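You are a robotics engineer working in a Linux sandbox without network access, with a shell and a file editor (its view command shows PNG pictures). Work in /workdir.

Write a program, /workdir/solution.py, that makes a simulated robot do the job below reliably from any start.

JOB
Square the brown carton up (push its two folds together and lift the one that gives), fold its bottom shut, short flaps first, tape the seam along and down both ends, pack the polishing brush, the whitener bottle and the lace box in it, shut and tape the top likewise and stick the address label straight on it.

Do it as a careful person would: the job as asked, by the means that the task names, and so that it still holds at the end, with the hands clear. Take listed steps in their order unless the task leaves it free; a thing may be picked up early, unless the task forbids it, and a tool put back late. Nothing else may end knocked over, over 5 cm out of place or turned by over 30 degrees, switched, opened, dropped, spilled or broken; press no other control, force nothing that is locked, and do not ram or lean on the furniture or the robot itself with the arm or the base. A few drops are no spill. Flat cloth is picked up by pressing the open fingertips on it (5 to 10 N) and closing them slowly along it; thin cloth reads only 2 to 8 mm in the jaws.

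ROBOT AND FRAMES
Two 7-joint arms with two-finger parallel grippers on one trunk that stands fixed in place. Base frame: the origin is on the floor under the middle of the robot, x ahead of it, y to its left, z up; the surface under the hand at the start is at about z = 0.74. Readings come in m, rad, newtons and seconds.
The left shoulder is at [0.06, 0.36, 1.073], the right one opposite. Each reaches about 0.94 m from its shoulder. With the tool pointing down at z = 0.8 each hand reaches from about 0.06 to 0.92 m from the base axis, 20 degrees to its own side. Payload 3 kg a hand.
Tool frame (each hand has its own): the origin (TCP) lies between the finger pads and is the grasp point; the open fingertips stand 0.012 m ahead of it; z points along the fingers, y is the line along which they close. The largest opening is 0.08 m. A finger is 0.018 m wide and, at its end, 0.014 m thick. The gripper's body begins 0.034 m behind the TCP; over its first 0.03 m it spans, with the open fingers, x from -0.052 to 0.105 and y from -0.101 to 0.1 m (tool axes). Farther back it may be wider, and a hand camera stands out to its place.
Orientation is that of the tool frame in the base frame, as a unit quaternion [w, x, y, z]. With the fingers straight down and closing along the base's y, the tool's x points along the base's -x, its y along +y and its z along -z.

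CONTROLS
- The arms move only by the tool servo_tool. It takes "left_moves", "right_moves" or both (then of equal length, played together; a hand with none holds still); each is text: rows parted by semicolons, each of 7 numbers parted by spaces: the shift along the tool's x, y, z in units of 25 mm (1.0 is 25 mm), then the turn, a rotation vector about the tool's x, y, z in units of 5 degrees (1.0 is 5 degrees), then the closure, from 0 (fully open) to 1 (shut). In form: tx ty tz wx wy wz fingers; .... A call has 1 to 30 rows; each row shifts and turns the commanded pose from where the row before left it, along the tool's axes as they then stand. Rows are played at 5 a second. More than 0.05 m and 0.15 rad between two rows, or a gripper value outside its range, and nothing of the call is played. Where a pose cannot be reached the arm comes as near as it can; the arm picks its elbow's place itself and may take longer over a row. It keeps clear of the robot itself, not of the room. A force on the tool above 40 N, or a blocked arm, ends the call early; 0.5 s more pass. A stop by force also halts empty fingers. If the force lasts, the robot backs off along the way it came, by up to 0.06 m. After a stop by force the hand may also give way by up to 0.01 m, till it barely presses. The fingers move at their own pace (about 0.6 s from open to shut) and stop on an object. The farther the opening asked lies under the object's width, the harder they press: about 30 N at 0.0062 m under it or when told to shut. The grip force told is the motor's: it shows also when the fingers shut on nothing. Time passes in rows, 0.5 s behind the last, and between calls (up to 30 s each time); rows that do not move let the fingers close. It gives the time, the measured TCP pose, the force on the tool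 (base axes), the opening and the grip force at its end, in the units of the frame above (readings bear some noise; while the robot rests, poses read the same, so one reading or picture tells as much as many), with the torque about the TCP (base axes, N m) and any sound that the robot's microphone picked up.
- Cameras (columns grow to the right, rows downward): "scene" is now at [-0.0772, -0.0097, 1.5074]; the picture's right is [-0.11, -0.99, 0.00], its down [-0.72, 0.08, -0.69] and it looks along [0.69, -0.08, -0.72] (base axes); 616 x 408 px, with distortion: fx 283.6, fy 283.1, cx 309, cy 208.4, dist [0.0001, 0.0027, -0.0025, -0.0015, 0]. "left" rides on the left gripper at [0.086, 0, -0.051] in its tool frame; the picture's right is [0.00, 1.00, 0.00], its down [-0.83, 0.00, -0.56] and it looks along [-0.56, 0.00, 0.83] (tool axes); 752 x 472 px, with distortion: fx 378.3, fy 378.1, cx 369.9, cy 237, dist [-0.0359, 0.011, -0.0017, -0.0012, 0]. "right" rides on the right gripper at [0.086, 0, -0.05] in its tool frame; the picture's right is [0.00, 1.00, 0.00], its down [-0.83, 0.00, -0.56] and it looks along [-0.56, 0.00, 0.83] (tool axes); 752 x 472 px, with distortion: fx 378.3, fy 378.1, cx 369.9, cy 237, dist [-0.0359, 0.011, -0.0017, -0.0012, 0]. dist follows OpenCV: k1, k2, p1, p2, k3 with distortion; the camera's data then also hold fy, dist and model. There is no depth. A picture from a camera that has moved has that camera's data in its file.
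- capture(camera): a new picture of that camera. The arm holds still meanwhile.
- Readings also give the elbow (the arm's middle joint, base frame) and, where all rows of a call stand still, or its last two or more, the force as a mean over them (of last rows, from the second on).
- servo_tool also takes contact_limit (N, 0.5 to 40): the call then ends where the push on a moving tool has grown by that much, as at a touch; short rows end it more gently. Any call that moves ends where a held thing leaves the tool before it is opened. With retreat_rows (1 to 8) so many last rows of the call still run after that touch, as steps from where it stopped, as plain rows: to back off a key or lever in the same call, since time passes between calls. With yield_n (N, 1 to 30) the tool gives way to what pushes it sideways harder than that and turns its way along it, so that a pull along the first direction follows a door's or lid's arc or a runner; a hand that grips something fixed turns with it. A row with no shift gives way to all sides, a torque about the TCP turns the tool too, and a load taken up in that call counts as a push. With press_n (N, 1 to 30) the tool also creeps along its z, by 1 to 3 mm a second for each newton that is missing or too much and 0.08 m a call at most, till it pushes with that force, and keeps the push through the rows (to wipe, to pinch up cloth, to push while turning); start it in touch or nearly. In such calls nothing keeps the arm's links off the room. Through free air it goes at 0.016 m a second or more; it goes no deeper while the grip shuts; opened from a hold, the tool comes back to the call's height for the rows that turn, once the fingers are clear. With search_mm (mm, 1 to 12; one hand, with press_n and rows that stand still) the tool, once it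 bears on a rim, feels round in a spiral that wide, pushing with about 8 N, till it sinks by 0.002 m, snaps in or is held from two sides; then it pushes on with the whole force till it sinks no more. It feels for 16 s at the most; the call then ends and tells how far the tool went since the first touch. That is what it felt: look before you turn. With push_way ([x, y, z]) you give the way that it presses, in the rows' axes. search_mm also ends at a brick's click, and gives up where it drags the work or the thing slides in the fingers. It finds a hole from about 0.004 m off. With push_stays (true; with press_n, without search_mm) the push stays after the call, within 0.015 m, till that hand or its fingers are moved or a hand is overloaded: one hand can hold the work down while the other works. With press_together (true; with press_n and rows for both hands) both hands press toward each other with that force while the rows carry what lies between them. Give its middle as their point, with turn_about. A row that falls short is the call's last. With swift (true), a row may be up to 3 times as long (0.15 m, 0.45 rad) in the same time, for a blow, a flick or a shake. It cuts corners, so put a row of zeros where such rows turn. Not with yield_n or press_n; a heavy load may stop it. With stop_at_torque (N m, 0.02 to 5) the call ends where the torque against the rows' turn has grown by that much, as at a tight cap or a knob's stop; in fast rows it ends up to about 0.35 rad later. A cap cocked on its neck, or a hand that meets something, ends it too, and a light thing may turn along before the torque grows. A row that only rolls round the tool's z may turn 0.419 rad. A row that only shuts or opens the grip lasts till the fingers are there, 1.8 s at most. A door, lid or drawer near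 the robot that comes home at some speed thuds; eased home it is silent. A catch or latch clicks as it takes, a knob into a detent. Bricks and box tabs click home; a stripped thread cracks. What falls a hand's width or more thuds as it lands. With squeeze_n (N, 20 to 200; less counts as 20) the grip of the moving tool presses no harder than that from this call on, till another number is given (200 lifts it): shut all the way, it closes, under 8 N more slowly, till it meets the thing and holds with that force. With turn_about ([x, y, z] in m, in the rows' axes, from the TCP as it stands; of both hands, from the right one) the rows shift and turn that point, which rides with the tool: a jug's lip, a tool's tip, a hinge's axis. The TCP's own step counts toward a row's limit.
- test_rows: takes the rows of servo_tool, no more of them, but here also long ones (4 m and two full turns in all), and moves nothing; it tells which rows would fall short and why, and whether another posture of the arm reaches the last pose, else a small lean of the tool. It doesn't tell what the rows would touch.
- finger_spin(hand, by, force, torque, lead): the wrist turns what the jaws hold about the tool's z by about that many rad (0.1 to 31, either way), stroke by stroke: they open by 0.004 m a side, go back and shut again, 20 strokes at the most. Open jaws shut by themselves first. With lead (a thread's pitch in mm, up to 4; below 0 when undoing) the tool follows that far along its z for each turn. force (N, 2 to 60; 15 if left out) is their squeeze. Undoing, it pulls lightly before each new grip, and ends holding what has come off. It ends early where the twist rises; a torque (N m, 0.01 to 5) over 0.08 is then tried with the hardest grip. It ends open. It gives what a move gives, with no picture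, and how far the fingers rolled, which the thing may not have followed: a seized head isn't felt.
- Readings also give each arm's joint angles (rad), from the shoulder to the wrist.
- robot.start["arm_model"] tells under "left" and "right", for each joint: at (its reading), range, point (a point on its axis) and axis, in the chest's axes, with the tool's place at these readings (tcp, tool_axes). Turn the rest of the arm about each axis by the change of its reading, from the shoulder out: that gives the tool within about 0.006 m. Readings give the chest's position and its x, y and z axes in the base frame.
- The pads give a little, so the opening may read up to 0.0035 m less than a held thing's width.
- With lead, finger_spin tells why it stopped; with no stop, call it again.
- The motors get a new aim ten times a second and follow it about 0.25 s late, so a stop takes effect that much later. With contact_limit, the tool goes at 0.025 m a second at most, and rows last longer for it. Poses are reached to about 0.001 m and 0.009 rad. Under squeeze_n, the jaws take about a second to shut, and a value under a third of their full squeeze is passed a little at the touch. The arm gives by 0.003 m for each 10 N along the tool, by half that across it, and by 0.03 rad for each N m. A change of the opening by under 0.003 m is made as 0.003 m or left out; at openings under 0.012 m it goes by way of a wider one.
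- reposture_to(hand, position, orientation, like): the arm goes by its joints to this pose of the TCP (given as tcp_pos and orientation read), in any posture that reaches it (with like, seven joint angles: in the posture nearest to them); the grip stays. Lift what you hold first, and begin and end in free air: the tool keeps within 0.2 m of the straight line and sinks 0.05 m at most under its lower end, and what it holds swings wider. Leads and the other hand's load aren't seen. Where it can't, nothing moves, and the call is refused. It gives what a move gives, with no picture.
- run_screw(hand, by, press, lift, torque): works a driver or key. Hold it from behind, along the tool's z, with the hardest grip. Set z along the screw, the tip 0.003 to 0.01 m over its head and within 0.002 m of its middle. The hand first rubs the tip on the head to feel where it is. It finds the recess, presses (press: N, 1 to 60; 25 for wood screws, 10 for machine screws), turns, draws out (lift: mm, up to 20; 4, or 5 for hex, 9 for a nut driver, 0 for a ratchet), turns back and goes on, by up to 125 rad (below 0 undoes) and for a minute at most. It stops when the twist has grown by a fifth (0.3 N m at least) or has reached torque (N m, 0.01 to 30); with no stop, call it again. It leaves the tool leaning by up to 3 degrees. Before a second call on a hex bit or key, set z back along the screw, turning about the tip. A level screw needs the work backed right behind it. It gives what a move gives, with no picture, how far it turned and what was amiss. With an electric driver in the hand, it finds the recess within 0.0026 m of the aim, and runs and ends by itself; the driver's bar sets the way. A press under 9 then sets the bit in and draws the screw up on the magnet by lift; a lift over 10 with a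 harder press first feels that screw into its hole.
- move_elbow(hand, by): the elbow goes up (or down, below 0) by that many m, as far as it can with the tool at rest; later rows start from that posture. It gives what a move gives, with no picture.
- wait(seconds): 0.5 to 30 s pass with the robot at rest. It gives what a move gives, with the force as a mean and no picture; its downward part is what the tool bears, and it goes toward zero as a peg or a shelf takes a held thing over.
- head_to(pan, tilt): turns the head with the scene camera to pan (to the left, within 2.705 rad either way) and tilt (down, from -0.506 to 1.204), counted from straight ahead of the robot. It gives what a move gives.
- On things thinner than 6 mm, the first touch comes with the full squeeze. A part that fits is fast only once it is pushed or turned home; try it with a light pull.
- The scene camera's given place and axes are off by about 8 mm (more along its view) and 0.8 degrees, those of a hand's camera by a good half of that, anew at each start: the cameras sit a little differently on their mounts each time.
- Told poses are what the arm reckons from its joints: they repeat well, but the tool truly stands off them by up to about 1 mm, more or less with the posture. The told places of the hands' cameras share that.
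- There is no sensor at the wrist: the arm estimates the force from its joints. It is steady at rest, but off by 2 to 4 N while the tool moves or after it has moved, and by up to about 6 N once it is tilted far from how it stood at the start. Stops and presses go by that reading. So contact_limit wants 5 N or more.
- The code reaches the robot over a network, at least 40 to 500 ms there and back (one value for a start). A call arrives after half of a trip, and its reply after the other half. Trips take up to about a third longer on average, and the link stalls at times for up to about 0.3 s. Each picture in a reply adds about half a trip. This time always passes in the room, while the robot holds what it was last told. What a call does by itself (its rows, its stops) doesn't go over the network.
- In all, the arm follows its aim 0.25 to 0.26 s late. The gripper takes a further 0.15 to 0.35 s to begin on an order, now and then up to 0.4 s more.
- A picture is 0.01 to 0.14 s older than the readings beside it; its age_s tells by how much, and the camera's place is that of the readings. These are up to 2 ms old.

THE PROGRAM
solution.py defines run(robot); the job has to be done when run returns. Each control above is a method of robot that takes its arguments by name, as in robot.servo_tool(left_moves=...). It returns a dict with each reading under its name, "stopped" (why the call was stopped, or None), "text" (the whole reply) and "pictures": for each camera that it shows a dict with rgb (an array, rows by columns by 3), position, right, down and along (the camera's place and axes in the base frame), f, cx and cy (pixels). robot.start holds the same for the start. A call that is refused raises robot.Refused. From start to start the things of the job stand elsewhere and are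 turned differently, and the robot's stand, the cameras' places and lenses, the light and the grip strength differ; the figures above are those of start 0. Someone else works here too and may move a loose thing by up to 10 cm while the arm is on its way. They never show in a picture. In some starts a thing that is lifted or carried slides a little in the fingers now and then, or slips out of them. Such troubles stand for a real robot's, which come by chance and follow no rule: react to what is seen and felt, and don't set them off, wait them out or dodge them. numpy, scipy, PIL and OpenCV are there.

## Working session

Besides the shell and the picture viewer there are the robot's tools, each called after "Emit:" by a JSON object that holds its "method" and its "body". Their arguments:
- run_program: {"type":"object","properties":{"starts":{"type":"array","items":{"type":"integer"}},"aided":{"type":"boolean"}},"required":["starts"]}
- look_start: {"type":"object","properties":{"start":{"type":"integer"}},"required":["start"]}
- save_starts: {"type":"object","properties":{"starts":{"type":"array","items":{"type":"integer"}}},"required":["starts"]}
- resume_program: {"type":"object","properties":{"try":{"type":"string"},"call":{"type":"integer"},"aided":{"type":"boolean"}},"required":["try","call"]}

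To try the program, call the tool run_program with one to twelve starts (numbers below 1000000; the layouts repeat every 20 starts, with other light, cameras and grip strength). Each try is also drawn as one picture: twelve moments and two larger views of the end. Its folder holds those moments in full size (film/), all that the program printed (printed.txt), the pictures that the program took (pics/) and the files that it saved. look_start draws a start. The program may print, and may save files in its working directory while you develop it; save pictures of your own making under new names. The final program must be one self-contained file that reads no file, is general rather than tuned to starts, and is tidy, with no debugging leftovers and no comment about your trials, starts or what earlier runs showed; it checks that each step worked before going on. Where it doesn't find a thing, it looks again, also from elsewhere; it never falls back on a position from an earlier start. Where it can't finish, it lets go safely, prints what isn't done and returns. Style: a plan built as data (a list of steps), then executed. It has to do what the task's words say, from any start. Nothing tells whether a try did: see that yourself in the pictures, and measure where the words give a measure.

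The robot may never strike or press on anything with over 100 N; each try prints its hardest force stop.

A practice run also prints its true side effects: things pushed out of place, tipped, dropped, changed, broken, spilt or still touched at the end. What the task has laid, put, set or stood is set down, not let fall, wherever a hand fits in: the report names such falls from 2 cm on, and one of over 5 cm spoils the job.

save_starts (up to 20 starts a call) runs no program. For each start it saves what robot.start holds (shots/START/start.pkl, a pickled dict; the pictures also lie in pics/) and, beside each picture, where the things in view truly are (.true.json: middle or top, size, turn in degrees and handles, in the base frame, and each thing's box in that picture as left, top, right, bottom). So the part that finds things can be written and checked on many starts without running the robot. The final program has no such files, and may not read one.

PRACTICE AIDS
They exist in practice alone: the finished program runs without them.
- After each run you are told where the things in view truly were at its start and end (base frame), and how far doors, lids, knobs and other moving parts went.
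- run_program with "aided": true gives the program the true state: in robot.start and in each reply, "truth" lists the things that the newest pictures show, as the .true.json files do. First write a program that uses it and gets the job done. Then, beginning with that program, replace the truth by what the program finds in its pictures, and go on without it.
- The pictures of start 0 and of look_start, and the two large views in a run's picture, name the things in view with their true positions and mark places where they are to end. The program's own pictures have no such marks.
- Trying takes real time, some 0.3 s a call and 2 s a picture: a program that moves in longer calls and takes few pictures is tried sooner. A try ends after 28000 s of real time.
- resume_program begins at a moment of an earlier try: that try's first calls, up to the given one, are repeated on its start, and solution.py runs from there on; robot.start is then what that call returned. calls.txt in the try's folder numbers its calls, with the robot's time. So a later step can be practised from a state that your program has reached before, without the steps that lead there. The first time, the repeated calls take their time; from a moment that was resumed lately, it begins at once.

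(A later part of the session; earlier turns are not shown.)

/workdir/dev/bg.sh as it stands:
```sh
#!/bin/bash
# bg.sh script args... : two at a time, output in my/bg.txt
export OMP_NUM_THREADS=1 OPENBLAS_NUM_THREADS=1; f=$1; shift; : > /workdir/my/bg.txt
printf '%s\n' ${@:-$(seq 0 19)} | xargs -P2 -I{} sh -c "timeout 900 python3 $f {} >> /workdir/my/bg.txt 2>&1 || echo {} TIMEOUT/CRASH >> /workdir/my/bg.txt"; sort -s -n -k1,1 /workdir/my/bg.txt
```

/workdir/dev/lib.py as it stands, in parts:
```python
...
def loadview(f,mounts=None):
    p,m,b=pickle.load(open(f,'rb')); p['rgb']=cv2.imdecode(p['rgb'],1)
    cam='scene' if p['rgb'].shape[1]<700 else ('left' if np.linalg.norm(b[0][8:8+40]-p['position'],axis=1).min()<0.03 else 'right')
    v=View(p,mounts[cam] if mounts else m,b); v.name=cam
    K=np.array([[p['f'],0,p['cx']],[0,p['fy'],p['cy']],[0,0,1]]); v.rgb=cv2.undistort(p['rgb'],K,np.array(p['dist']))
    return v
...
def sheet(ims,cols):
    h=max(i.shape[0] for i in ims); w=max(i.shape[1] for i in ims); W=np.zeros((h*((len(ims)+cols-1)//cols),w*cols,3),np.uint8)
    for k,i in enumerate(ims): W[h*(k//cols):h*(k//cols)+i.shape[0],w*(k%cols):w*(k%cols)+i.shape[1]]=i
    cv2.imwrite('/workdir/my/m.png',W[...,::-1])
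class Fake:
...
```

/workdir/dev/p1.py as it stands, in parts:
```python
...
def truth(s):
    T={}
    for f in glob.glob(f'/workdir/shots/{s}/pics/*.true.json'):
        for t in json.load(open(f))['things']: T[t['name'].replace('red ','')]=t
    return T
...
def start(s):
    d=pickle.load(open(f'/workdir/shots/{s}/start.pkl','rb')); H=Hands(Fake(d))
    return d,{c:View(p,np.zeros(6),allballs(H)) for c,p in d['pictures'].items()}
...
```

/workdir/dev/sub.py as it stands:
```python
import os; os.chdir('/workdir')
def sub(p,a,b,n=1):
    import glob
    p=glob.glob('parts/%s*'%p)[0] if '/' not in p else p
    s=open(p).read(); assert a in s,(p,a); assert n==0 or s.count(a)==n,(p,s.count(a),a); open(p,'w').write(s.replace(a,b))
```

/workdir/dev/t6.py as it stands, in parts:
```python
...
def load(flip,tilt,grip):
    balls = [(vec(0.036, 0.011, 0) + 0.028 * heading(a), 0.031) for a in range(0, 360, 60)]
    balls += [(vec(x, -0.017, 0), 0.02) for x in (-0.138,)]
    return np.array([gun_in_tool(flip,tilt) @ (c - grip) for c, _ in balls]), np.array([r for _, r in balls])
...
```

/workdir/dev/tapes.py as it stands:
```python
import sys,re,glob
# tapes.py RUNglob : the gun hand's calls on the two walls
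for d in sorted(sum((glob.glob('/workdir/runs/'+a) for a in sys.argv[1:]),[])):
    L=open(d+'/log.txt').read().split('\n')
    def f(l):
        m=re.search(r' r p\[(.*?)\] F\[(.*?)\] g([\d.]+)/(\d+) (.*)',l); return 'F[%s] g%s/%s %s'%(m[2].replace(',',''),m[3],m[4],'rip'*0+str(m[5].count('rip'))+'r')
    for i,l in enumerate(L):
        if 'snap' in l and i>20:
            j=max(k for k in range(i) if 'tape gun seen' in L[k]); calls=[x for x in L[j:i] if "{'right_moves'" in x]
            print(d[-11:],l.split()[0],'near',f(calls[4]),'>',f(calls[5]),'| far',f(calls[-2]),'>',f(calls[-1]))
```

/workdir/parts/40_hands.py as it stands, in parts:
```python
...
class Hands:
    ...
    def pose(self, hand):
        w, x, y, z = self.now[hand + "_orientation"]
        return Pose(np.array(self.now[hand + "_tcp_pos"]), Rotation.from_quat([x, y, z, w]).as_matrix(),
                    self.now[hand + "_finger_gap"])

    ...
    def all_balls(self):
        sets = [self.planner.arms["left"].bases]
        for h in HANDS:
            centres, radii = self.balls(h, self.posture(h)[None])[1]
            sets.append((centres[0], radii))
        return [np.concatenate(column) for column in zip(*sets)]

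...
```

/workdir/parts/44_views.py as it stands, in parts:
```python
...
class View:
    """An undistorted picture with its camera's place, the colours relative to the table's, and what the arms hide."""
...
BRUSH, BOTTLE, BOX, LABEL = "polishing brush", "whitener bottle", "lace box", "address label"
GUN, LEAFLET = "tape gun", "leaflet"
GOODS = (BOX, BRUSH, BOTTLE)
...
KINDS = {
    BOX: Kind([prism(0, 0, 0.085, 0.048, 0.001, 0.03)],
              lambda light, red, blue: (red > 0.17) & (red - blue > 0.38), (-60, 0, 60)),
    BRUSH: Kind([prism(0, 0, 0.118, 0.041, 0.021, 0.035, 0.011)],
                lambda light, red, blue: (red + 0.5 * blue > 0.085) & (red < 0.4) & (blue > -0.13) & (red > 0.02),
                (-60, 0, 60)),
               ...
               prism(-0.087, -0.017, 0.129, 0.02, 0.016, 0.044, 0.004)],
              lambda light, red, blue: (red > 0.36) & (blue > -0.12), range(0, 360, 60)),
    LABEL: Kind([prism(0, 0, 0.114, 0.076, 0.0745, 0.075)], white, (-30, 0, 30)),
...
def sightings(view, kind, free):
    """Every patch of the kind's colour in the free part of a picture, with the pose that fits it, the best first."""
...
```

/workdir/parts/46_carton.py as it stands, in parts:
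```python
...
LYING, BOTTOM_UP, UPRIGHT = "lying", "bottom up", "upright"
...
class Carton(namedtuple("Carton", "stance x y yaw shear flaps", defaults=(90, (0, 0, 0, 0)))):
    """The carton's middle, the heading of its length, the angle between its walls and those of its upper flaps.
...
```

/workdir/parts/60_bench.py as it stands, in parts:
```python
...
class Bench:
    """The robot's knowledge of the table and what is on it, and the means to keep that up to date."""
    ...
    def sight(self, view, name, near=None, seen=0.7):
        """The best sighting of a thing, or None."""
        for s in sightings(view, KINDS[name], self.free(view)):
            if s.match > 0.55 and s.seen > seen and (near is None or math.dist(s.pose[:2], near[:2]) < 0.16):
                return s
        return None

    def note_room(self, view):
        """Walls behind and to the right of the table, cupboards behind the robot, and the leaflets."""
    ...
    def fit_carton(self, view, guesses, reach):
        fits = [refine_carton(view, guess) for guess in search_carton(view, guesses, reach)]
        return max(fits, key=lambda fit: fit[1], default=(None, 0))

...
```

```bash
cd /workdir && cat > dev/f31.py <<'EOF'
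exec(open('/workdir/dev/lib.py').read())
old=KINDS[GUN]
new=old._replace(colour=lambda light, red, blue: (red > 0.36) & (blue > -0.12) | (red > 0.1) & (blue > 0.14))
ims=[]
for run in sorted(glob.glob('runs/06[6-9]_*')):
    fs=sorted(glob.glob(f'{run}/view*.pkl'))
    n=0
    for f in fs:
        p=pickle.load(open(f,'rb'))[0]
        if not (p['position'][2]<1.0 and p['position'][1]<-0.3): continue
        v=loadview(f); free=v.arm_depth>2
        r=[]
        for K in (old,new):
            s=sightings(v,K,free)
            r.append((s[0].pose.round(3),round(s[0].match,2),round(s[0].seen,2)) if s else None)
        if r[0] or r[1]:
            print(run[5:],f[-7:-4],*r); n+=1
            if n==1:
                m=new.colour(*np.moveaxis(v.colour,2,0)); im=v.rgb.copy(); im[m&free]=(0,255,0); im[~free]//=2; ims.append(cv2.resize(im,None,fx=.4,fy=.4))
        if n>=2: break
sheet(ims,4)
EOF
python3 dev/f31.py
```

```text
066_start21 023 (array([ 0.506, -0.485,  9.835]), np.float64(0.96), np.float64(0.78)) (array([ 0.506, -0.485,  9.758]), np.float64(0.96), np.float64(0.79))
066_start21 062 (array([ 0.507, -0.485,  9.673]), np.float64(0.96), np.float64(0.79)) (array([ 0.507, -0.485,  9.605]), np.float64(0.96), np.float64(0.8))
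066_start36 025 (array([ 0.442, -0.533, 24.614]), np.float64(0.96), np.float64(0.8)) (array([ 0.442, -0.533, 24.445]), np.float64(0.96), np.float64(0.8))
067_start22 025 (array([ 0.57 , -0.599, -1.133]), np.float64(0.96), np.float64(1.0)) (array([ 0.569, -0.599, -1.138]), np.float64(0.96), np.float64(1.0))
067_start27 027 (array([ 0.554, -0.537,  4.481]), np.float64(0.76), np.float64(0.99)) (array([ 0.554, -0.537,  4.493]), np.float64(0.97), np.float64(0.99))
067_start27 031 (array([ 0.554, -0.538,  4.388]), np.float64(0.77), np.float64(0.99)) (array([ 0.554, -0.538,  4.44 ]), np.float64(0.97), np.float64(0.99))
067_start29 029 (array([ 0.436, -0.554, -0.655]), np.float64(0.82), np.float64(1.01)) (array([ 0.434, -0.554, -0.725]), np.float64(0.95), np.float64(1.01))
067_start29 035 (array([ 0.437, -0.554, -0.965]), np.float64(0.83), np.float64(1.01)) (array([ 0.436, -0.554, -0.915]), np.float64(0.95), np.float64(1.01))
067_start32 026 (array([ 0.526, -0.552,  7.51 ]), np.float64(0.96), np.float64(0.79)) (array([ 0.526, -0.553,  7.417]), np.float64(0.96), np.float64(0.8))
067_start32 052 (array([ 0.527, -0.552,  7.42 ]), np.float64(0.96), np.float64(0.8)) (array([ 0.527, -0.553,  7.357]), np.float64(0.95), np.float64(0.79))
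067_start36 025 (array([ 0.441, -0.534, 24.392]), np.float64(0.5), np.float64(1.0)) (array([ 0.441, -0.535, 24.252]), np.float64(0.96), np.float64(1.0))
067_start36 028 (array([ 0.441, -0.534, 24.383]), np.float64(0.51), np.float64(1.0)) (array([ 0.442, -0.534, 24.314]), np.float64(0.96), np.float64(1.0))
068_start29 002 (array([ 0.433, -0.555, -0.415]), np.float64(0.96), np.float64(0.73)) (array([ 0.434, -0.555, -0.545]), np.float64(0.96), np.float64(0.73))
069_start29 002 (array([ 0.435, -0.554, -0.809]), np.float64(0.82), np.float64(0.99)) (array([ 0.435, -0.554, -0.747]), np.float64(0.95), np.float64(0.99))
069_start29 009 (array([  0.253,  -0.562, 169.434]), np.float64(0.39), np.float64(1.03)) (array([ 0.437, -0.554, -0.927]), np.float64(0.95), np.float64(0.58))
```

```bash
cd /workdir && python3 - <<'EOF'
exec(open('dev/sub.py').read())
sub('44','(red > 0.36) & (blue > -0.12), range(0, 360, 60))','(red > 0.36) & (blue > -0.12) | (red > 0.1) & (blue > 0.14), range(0, 360, 60))')
EOF
cat dev/scenes.py; ls shots; ls shots/0/pics; sed -n 1,60p runs/067_start29/log.txt | cut -c1-150 | head -5; python3 dev/tapes.py '06[67]*'
```

```text
# build rough bench states for all 20 layouts from the start pictures
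exec(open('/workdir/dev/lib.py').read())
out={}
for s in range(20):
    d=pickle.load(open(f'/workdir/shots/{s}/start.pkl','rb')); b=Bench(Fake(d)); T=truth(s)
    v=View(d['pictures']['scene'],b.mounts['scene'],b.hands.all_balls()); b.note_room(v)
    seen={n:b.sight(v,n,seen=0.4) for n in (*GOODS,LABEL,GUN)}
    def res(m):
        b.mounts['scene'][:]=m
        return np.concatenate([m/0.01]+[misfit(v,KINDS[n],vec(*T[n]['centre'][:2],f.pose[2]),f.outline)*0.3 for n,f in seen.items() if n in T])
    res(least_squares(res,np.zeros(6),x_scale=0.01,loss='soft_l1').x)
    v=View(d['pictures']['scene'],b.mounts['scene'],b.hands.all_balls()); b.note_room(v)
    for n,t in T.items():
        if 'leaflet' in n and t['centre'][1]<0.1:
            yaw=t['yaw']+90; b.fixed=[x for k,x in enumerate(b.fixed) if k<3 or x.centre[1]>0.2]+blocks_of(LEAFLET,vec(*(np.array(t['centre'])-0.0965*heading(yaw))[:2],yaw))
    if not any(x.centre[1]>0.2 for x in b.fixed[3:]): b.fixed+=blocks_of(LEAFLET,vec(b.edge+0.43,0.52,0))
    b.things={n:b.sight(v,n,seen=0.4).pose for n in seen}
    G=[Carton(LYING,b.edge+0.2,(b.things[LABEL][1]+b.things[GUN][1])/2,y,2) for y in range(-126,-55,3)]
    b.carton,sc=b.fit_carton(v,G,0.16)
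    print(s,'%.3f'%b.edge,len(b.fixed),[np.round(x.centre[:2],2) for x in b.fixed[3:]],cs(b.carton)[:32],'%.2f'%sc,b.things[GUN])
    out[s]=plain({a:v for a,v in vars(b).items() if a not in('robot','hands','planner')})
pickle.dump(out,open('/workdir/my/scenes.pkl','wb'))
for s in range(20):
    fs=sorted(glob.glob(f'/workdir/runs/*_start{s}/state01.txt'))
    if fs and int(fs[-1].split('/')[-2][:3])>=31:
        d=fs[-1].rsplit('/',1)[0]; b=Bench(Fake(pickle.load(open(f'/workdir/shots/{s}/start.pkl','rb')))); vars(b).update(unplain(eval(open(fs[-1]).read())['bench']))
        if '031_' in d: b.note_room(loadview(sorted(glob.glob(d+'/view*.pkl'))[-1],b.mounts))
        out[s]=plain({a:v for a,v in vars(b).items() if a not in('robot','hands','planner')}); print(s,d,len(b.fixed))
pickle.dump(out,open('/workdir/my/scenes.pkl','wb'))
0
1
10
11
12
13
14
15
16
17
18
19
2
3
4
5
6
7
8
9
000_left.json
000_left.png
000_left.true.json
000_right.json
000_right.png
000_right.true.json
000_scene.json
000_scene.png
000_scene.true.json
## 0 survey
2.0 reposture_to {'hand': 'right'} l p[0.5164, 0.1468, 1.0791] F[0.0, -0.4, -0.3] g80.0/0 r p[0.4196, -0.4001, 1.2001] F[-1.5, -1.8, -0.2] g80.0/0 []
3.9 reposture_to {'hand': 'left'} l p[0.4201, 0.4, 1.2005] F[-0.1, -1.0, 0.4] g80.0/0 r p[0.4199, -0.3995, 1.2001] F[0.2, -1.2, 1.8] g80.0/0 []
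5.1 head_to {'pan': -0.184446643344757, 'tilt': 0.9355746976241619} l p[0.4203, 0.4001, 1.2003] F[-0.2, -0.9, 0.5] g80.0/0 r p[0.4199, -0.3999, 1.2001
5.1 capture {'camera': 'scene'} [0.431, -0.201, 0.742] -74.0/0 
066_start21 318.1 near F[0.6 -1.4 -1.2] g22.0/32 0r > F[1.0 -0.3 -5.7] g22.0/32 2r | far F[-0.6 -2.1 -2.0] g22.0/32 2r > F[-2.0 -2.8 -2.7] g22.6/32 2r
067_start22 443.4 near F[-1.5 0.4 -2.4] g22.0/36 0r > F[-0.6 -0.9 -2.9] g22.0/36 2r | far F[-1.1 0.4 10.1] g22.2/36 3r > F[-2.6 -0.6 -1.5] g22.0/36 2r
067_start27 402.3 near F[-0.6 -0.7 -6.4] g21.9/22 0r > F[0.0 -0.3 -6.1] g21.9/22 1r | far F[2.4 -1.3 7.8] g21.9/22 1r > F[-0.1 0.1 7.7] g21.9/22 1r
067_start27 526.3 near F[0.1 -0.1 -3.9] g21.9/22 0r > F[-0.3 0.8 -6.9] g21.9/22 2r | far F[-2.2 2.9 -4.5] g23.1/23 0r > F[-1.7 1.4 -5.7] g23.1/22 0r
067_start27 694.0 near F[0.1 -0.5 -2.8] g21.9/22 0r > F[-1.4 -0.3 -4.6] g21.9/22 1r | far F[-0.1 -0.1 -2.6] g22.2/22 2r > F[-3.3 -1.7 -3.9] g22.5/23 0r
067_start29 452.3 near F[-1.4 4.1 -3.9] g22.0/23 0r > F[-1.8 3.5 -5.4] g22.0/23 2r | far F[-1.0 2.5 -6.5] g22.1/23 2r > F[-1.9 0.0 -4.4] g23.0/23 0r
067_start29 582.7 near F[-1.0 3.7 -3.9] g22.0/23 0r > F[-1.6 3.8 -4.2] g22.0/23 1r | far F[1.1 2.1 -3.7] g22.1/23 2r > F[-2.2 1.1 -3.7] g22.9/23 0r
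067_start29 719.8 near F[-0.5 3.0 -3.5] g22.0/23 0r > F[-1.2 1.7 -5.3] g22.0/23 1r | far F[-1.0 3.2 -3.2] g22.1/23 2r > F[-1.0 1.2 -4.5] g22.9/23 0r
067_start29 853.8 near F[-0.1 3.0 -2.5] g22.0/23 0r > F[-1.7 3.2 -5.2] g22.0/23 2r | far F[0.5 2.6 -3.5] g22.1/23 2r > F[-2.7 2.6 -3.7] g23.0/23 0r
067_start29 979.0 near F[-1.4 4.3 -1.6] g22.0/24 0r > F[-1.3 2.8 -4.3] g22.0/24 1r | far F[-0.7 3.6 -3.2] g22.1/23 2r > F[-2.0 0.6 -3.8] g22.9/23 0r
067_start32 411.6 near F[-1.7 3.0 -2.5] g22.0/38 0r > F[-1.1 2.5 -4.4] g22.0/38 2r | far F[-0.8 2.3 -5.3] g22.0/38 2r > F[4.1 2.8 -3.0] g22.2/38 2rTraceback (most recent call last):
  File "/workdir/dev/tapes.py", line 10, in <module>
    print(d[-11:],l.split()[0],'near',f(calls[4]),'>',f(calls[5]),'| far',f(calls[-2]),'>',f(calls[-1]))
                                                        ~~~~~^^^
IndexError: list index out of range
```

Emit:
{"method": "save_starts", "body": {"starts": [100,101,102,103,104,105,106,107,108,109,110,111,112,113,114,115,116,117,118,119]}}

```text
shots/100: start.pkl, pics/000_scene.true.json, pics/000_right.true.json, pics/000_left.true.json
shots/101: start.pkl, pics/000_scene.true.json, pics/000_right.true.json, pics/000_left.true.json
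shots/102: start.pkl, pics/000_scene.true.json, pics/000_right.true.json, pics/000_left.true.json
shots/103: start.pkl, pics/000_scene.true.json, pics/000_right.true.json, pics/000_left.true.json
shots/104: start.pkl, pics/000_scene.true.json, pics/000_right.true.json, pics/000_left.true.json
shots/105: start.pkl, pics/000_scene.true.json, pics/000_right.true.json, pics/000_left.true.json
shots/106: start.pkl, pics/000_scene.true.json, pics/000_right.true.json, pics/000_left.true.json
shots/107: start.pkl, pics/000_scene.true.json, pics/000_right.true.json, pics/000_left.true.json
shots/108: start.pkl, pics/000_scene.true.json, pics/000_right.true.json, pics/000_left.true.json
shots/109: start.pkl, pics/000_scene.true.json, pics/000_right.true.json, pics/000_left.true.json
shots/110: start.pkl, pics/000_scene.true.json, pics/000_right.true.json, pics/000_left.true.json
shots/111: start.pkl, pics/000_scene.true.json, pics/000_right.true.json, pics/000_left.true.json
shots/112: start.pkl, pics/000_scene.true.json, pics/000_right.true.json, pics/000_left.true.json
shots/113: start.pkl, pics/000_scene.true.json, pics/000_right.true.json, pics/000_left.true.json
shots/114: start.pkl, pics/000_scene.true.json, pics/000_right.true.json, pics/000_left.true.json
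shots/115: start.pkl, pics/000_scene.true.json, pics/000_right.true.json, pics/000_left.true.json
shots/116: start.pkl, pics/000_scene.true.json, pics/000_right.true.json, pics/000_left.true.json
shots/117: start.pkl, pics/000_scene.true.json, pics/000_right.true.json, pics/000_left.true.json
shots/118: start.pkl, pics/000_scene.true.json, pics/000_right.true.json, pics/000_left.true.json
shots/119: start.pkl, pics/000_scene.true.json, pics/000_right.true.json, pics/000_left.true.json
```

```bash
cd /workdir && cat > dev/f32.py <<'EOF'
exec(open('/workdir/dev/lib.py').read())
for s in map(int,sys.argv[1:]):
    d=pickle.load(open(f'/workdir/shots/{s}/start.pkl','rb')); b=Bench(Fake(d))
    T={}
    for f in glob.glob(f'/workdir/shots/{s}/pics/*.true.json'):
        for t in json.load(open(f))['things']: T[t['name'].replace('red ','')]=t
    v=View(d['pictures']['scene'],b.mounts['scene'],b.hands.all_balls()); b.note_room(v)
    out=[]
    for n in (*GOODS,LABEL,GUN):
        x=b.sight(v,n,seen=0.4)
        out.append('%s %s'%(n.split()[1][:3],'%.2f/%.1f e%2.0f'%(x.match,x.seen,1000*math.dist(x.pose[:2],T[n]['centre'][:2]) if n in T else -1) if x else 'NONE'))
        if x: b.things[n]=x.pose
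    sc=-1
    if LABEL in b.things and GUN in b.things:
        G=[Carton(LYING,b.edge+0.2,(b.things[LABEL][1]+b.things[GUN][1])/2,y,2) for y in range(-135,-44,3)]
        c,sc=b.fit_carton(v,G,0.16)
    print(s,'%.3f'%b.edge,len(b.fixed),*out,'carton %.2f dyaw %.1f'%(sc,c.yaw-T['brown carton']['yaw']),'rgb',np.median(d['pictures']['scene']['rgb'][150:300,200:400].reshape(-1,3),0),flush=True)
EOF
dev/bg.sh dev/f32.py $(seq 100 119)
```

```text
Traceback (most recent call last):
  File "/workdir/dev/f32.py", line 17, in <module>
    print(s,'%.3f'%b.edge,len(b.fixed),*out,'carton %.2f dyaw %.1f'%(sc,c.yaw-T['brown carton']['yaw']),'rgb',np.median(d['pictures']['scene']['rgb'][150:300,200:400].reshape(-1,3),0),flush=True)
                                                                              ~^^^^^^^^^^^^^^^^
KeyError: 'brown carton'
Traceback (most recent call last):
  File "/workdir/dev/f32.py", line 17, in <module>
    print(s,'%.3f'%b.edge,len(b.fixed),*out,'carton %.2f dyaw %.1f'%(sc,c.yaw-T['brown carton']['yaw']),'rgb',np.median(d['pictures']['scene']['rgb'][150:300,200:400].reshape(-1,3),0),flush=True)
                                                                              ~^^^^^^^^^^^^^^^^
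KeyError: 'brown carton'
Traceback (most recent call last):
  File "/workdir/dev/f32.py", line 17, in <module>
    print(s,'%.3f'%b.edge,len(b.fixed),*out,'carton %.2f dyaw %.1f'%(sc,c.yaw-T['brown carton']['yaw']),'rgb',np.median(d['pictures']['scene']['rgb'][150:300,200:400].reshape(-1,3),0),flush=True)
                                                                              ~^^^^^^^^^^^^^^^^
KeyError: 'brown carton'
Traceback (most recent call last):
  File "/workdir/dev/f32.py", line 17, in <module>
    print(s,'%.3f'%b.edge,len(b.fixed),*out,'carton %.2f dyaw %.1f'%(sc,c.yaw-T['brown carton']['yaw']),'rgb',np.median(d['pictures']['scene']['rgb'][150:300,200:400].reshape(-1,3),0),flush=True)
                                                                              ~^^^^^^^^^^^^^^^^
KeyError: 'brown carton'
Traceback (most recent call last):
  File "/workdir/dev/f32.py", line 17, in <module>
    print(s,'%.3f'%b.edge,len(b.fixed),*out,'carton %.2f dyaw %.1f'%(sc,c.yaw-T['brown carton']['yaw']),'rgb',np.median(d['pictures']['scene']['rgb'][150:300,200:400].reshape(-1,3),0),flush=True)
                                                                              ~^^^^^^^^^^^^^^^^
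KeyError: 'brown carton'
100 0.384 4 box 0.85/1.1 e13 bru 0.80/1.1 e13 bot 0.65/1.3 e13 lab 0.96/1.0 e14 gun 0.71/1.1 e-1 carton 0.83 dyaw 0.8 rgb [89. 89. 69.]
101 0.288 4 box 0.91/1.1 e 1 bru 0.88/1.1 e 1 bot 0.71/1.2 e 1 lab 0.96/1.1 e 3 gun 0.83/1.1 e-1 carton 0.84 dyaw 0.3 rgb [104. 100.  78.]
102 0.240 5 box 0.96/1.1 e11 bru 0.92/1.1 e 5 bot 0.79/1.2 e 6 lab 0.95/1.1 e15 gun 0.84/1.1 e-1 carton 0.89 dyaw 0.8 rgb [108. 104.  81.]
103 0.236 4 box 0.87/1.1 e 5 bru 0.85/1.1 e 5 bot 0.66/1.2 e 5 lab 0.96/1.1 e 8 gun 0.82/0.9 e 8 carton 0.86 dyaw 0.5 rgb [103. 103.  82.]
104 0.224 5 box 0.89/1.0 e20 bru 0.86/1.1 e20 bot 0.76/1.2 e22 lab 0.93/1.1 e23 gun 0.85/1.0 e-1 carton 0.82 dyaw 0.3 rgb [118. 115.  88.]
105 0.288 5 box 0.84/1.1 e 3 bru 0.92/1.1 e 2 bot 0.73/1.2 e 2 lab 0.96/1.1 e 0 gun 0.80/1.1 e-1 carton 0.84 dyaw 0.9 rgb [108. 105.  81.]
106 0.404 4 box 0.95/1.1 e18 bru 0.91/1.1 e22 bot 0.73/1.2 e23 lab 0.88/1.1 e33 gun 0.88/1.0 e-1 carton 0.80 dyaw 1.1 rgb [131. 129. 104.]
107 TIMEOUT/CRASH
108 0.236 5 box 0.89/1.1 e10 bru 0.90/1.1 e10 bot 0.73/1.2 e11 lab 0.93/1.1 e12 gun 0.82/0.7 e20 carton 0.85 dyaw -0.7 rgb [125. 118.  90.]
109 TIMEOUT/CRASH
110 TIMEOUT/CRASH
111 0.400 4 box 0.91/1.1 e16 bru 0.83/1.1 e17 bot 0.69/1.3 e14 lab 0.93/1.2 e21 gun 0.82/1.1 e-1 carton 0.84 dyaw 2.2 rgb [100. 103.  85.]
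112 0.252 5 box 0.86/1.1 e16 bru 0.81/1.1 e14 bot 0.68/1.2 e15 lab 0.94/1.1 e16 gun 0.81/1.1 e17 carton 0.82 dyaw -0.4 rgb [93. 96. 79.]
113 TIMEOUT/CRASH
114 0.376 5 box 0.91/1.1 e12 bru 0.87/1.1 e15 bot 0.68/1.2 e12 lab 0.95/1.1 e11 gun 0.83/1.1 e-1 carton 0.85 dyaw -0.3 rgb [95. 94. 75.]
115 0.284 5 box 0.91/1.1 e 4 bru 0.93/1.1 e 7 bot 0.73/1.2 e 5 lab 0.95/1.1 e 4 gun 0.88/1.1 e12 carton 0.82 dyaw 0.4 rgb [123. 119.  93.]
116 0.236 4 box 0.88/1.1 e 4 bru 0.94/1.1 e 5 bot 0.75/1.2 e 4 lab 0.97/1.1 e 4 gun 0.88/0.9 e-1 carton 0.84 dyaw 0.6 rgb [113. 110.  85.]
117 0.296 5 box 0.92/1.1 e 6 bru 0.91/1.1 e 9 bot 0.77/1.2 e 8 lab 0.97/1.1 e12 gun 0.87/1.1 e-1 carton 0.85 dyaw 0.8 rgb [112. 112.  92.]
118 TIMEOUT/CRASH
119 0.464 3 box 0.84/1.1 e23 bru 0.80/1.1 e20 bot 0.62/1.2 e22 lab 0.88/1.1 e18 gun 0.82/1.1 e-1 carton 0.83 dyaw 2.4 rgb [102. 102.  83.]
```

```bash
cd /workdir && sed -i "s/c.yaw-T\['brown carton'\]\['yaw'\]/c.yaw-T.get('brown carton',{'yaw':0})['yaw']/" dev/f32.py && dev/bg.sh dev/f32.py 107 109 110 113 118; grep -h "bottle seen\|box seen\|brush seen" runs/067*/log.txt
```

```text
107 0.308 5 box 0.93/1.1 e25 bru 0.93/1.1 e29 bot 0.67/1.3 e31 lab 0.95/1.1 e35 gun 0.83/1.1 e-1 carton 0.86 dyaw -66.4 rgb [113. 107.  82.]
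109 0.236 4 box 0.93/1.1 e 3 bru 0.95/1.1 e 2 bot 0.73/1.2 e 4 lab 0.93/1.1 e 4 gun 0.83/0.8 e12 carton 0.90 dyaw -73.8 rgb [127. 122.  97.]
110 0.224 5 box 0.90/1.1 e14 bru 0.88/1.1 e17 bot 0.73/1.2 e14 lab 0.96/1.1 e13 gun 0.83/0.9 e21 carton 0.92 dyaw -82.2 rgb [90. 89. 70.]
113 0.236 5 box 0.91/1.1 e 3 bru 0.95/1.1 e 4 bot 0.71/1.2 e 1 lab 0.95/1.1 e 7 gun 0.86/1.1 e-1 carton 0.87 dyaw -85.3 rgb [110. 110.  86.]
118 0.244 5 box 0.88/1.1 e 6 bru 0.88/1.1 e 6 bot 0.75/1.2 e 4 lab 0.97/1.1 e 6 gun 0.83/1.1 e-1 carton 0.88 dyaw -65.0 rgb [110. 104.  78.]
lace box seen [  0.001   0.001 178.433] 0.8697971714731492 1.0182610624312567
lace box seen [-0.     0.004  0.92 ] 0.9498137417218543 1.019378193430063
polishing brush seen [-0.001  0.001 -0.111] 0.9772801038623824 1.0156095014885846
whitener bottle seen [ 0.002 -0.     6.875] 0.9208967851099831 1.0235726648242471
```

```bash
cd /workdir && cat runs/069_start29/printed.txt | cut -c1-200; python3 -c "
import pickle
d=pickle.load(open('shots/100/start.pkl','rb')); print(d.keys()); print(d.get('text','')[:300])"; grep -o "g[0-9.]*/[0-9]* r .* g[0-9.]*/[0-9]*" runs/067_start39/log.txt | sed 's/ r .* g/ g/' | sort | uniq -c | sort -rn | head -5;  grep -o "g[0-9.]*/[0-9]* r .* g[0-9.]*/[0-9]*" runs/067_start29/log.txt | sed 's/ r .* g/ g/' | sort | uniq -c | sort -rn | head -12
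```

```text
grip -0.034 25 1 lifted ([0.0303, -0.0172, 0.0161], -1.0, 0)
 there ([0.0292, -0.0169, 0.0182], 90.0, 3) [-3.3  0.5 -4.1] 23.1
  1 F [0.8 2.5 3.5 4.3 5.1 5.6 5.9 6.  6.3 6.2 6.2 6.6] 
   T [0.06 0.4  0.59 0.87 0.98 1.08 1.09 1.08 1.1  1.1  1.1  1.05] 
   g [22.  22.  22.  22.  22.1 22.3 22.6 22.7 22.9 23.2 23.5 23.6] after 0.0221 ([0.0289, -0.0174, 0.0206], 90.0, 4)
  -1 F [-0.   0.6  2.1  3.8  4.6  5.5  6.   6.3  6.7  6.4  6.5  6.4] 
   T [-0.02  0.05  0.18  0.47  0.67  0.78  0.87  0.95  0.95  0.93  0.94  1.03] 
   g [22.1 22.  22.  22.  22.  22.1 22.3 22.4 22.7 23.2 23.5 23.9] after 0.022 ([0.0286, -0.0174, 0.0221], 90.0, 6)
the tape gun is not under the hand
the tape gun is not under the hand
the tape gun is not under the hand
grip -0.031 0 1 lifted ([0.0333, -0.0168, 0.1112], -1.0, 0)
 there None [-0.9 -2.   0.6] 0.0
  1 F [ 0.2  0.2  0.2  0.2  0.2 -0.1 -0.2  0.  -0.1 -0.2 -0.2 -0.3] 
   T [ 0.04  0.02  0.02  0.03  0.07  0.06  0.04 -0.06 -0.02  0.02  0.09  0.07] 
   g [58. 58. 58. 58. 58. 58. 58. 58. 58. 58. 58. 58.] after 0.0 None
  -1 F [-0.   0.2  0.4  0.5  0.3  0.3  0.3  0.3  0.4  0.4  0.4  0.4] 
   T [-0.02 -0.    0.01  0.02  0.06  0.09  0.1   0.08  0.13  0.1   0.08  0.06] 
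   g [0. 0. 0. 0. 0. 0. 0. 0. 0. 0. 0. 0.] after 0.0 None
FAILED 3 capacity t=542 KeyError('right') ['capacity:2258', 'put_back:1562']
KeyError('right') ['g:2217', 'capacity:2258', 'put_back:1562']
GAVE UP at 3 x
dict_keys(['stopped', 'text', 'time_s', 'left_tcp_pos', 'left_orientation', 'left_contact_force', 'left_torque', 'left_finger_gap', 'left_grasp_force', 'left_joint angles', 'left_elbow', 'right_tcp_pos', 'right_orientation', 'right_contact_force', 'right_torque', 'right_finger_gap', 'right_grasp_force', 'right_joint angles', 'right_elbow', 'chest position', 'chest axes', 'head pan, tilt', 'pictures', 'arm_model'])
time_s: 0.0
left_tcp_pos: [0.5661, 0.1519, 1.0325]
left_orientation: [0.0, 0.0, 1.0, 0.0]
left_contact_force: [0.0, 0.0, 0.0]
left_torque: [0.0, 0.0, 0.0]
left_finger_gap: 0.0801
left_grasp_force: 0.1
left_joint angles: [0.316, 0.038, 0.075, 2.126, -0.003, 0.977, 0.393]
left_elbow: [0.1481, 0.3249, 
     24 g80.1/0 g80.1/0
     15 g0.0/13 g80.1/0
      8 g0.0/14 g80.1/0
     50 g0.0/18 g22.0/23
     35 g0.0/18 g58.0/0
     16 g80.0/0 g80.0/0
     16 g80.0/0 g22.0/23
     15 g57.8/0 g22.0/23
     15 g0.0/15 g0.0/16
     12 g79.9/0 g22.0/23
     12 g0.0/18 g0.0/18
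     11 g0.0/18 g22.3/23
     10 g80.0/0 g0.0/16
     10 g58.2/0 g22.0/23
      9 g80.0/0 g79.8/0
```

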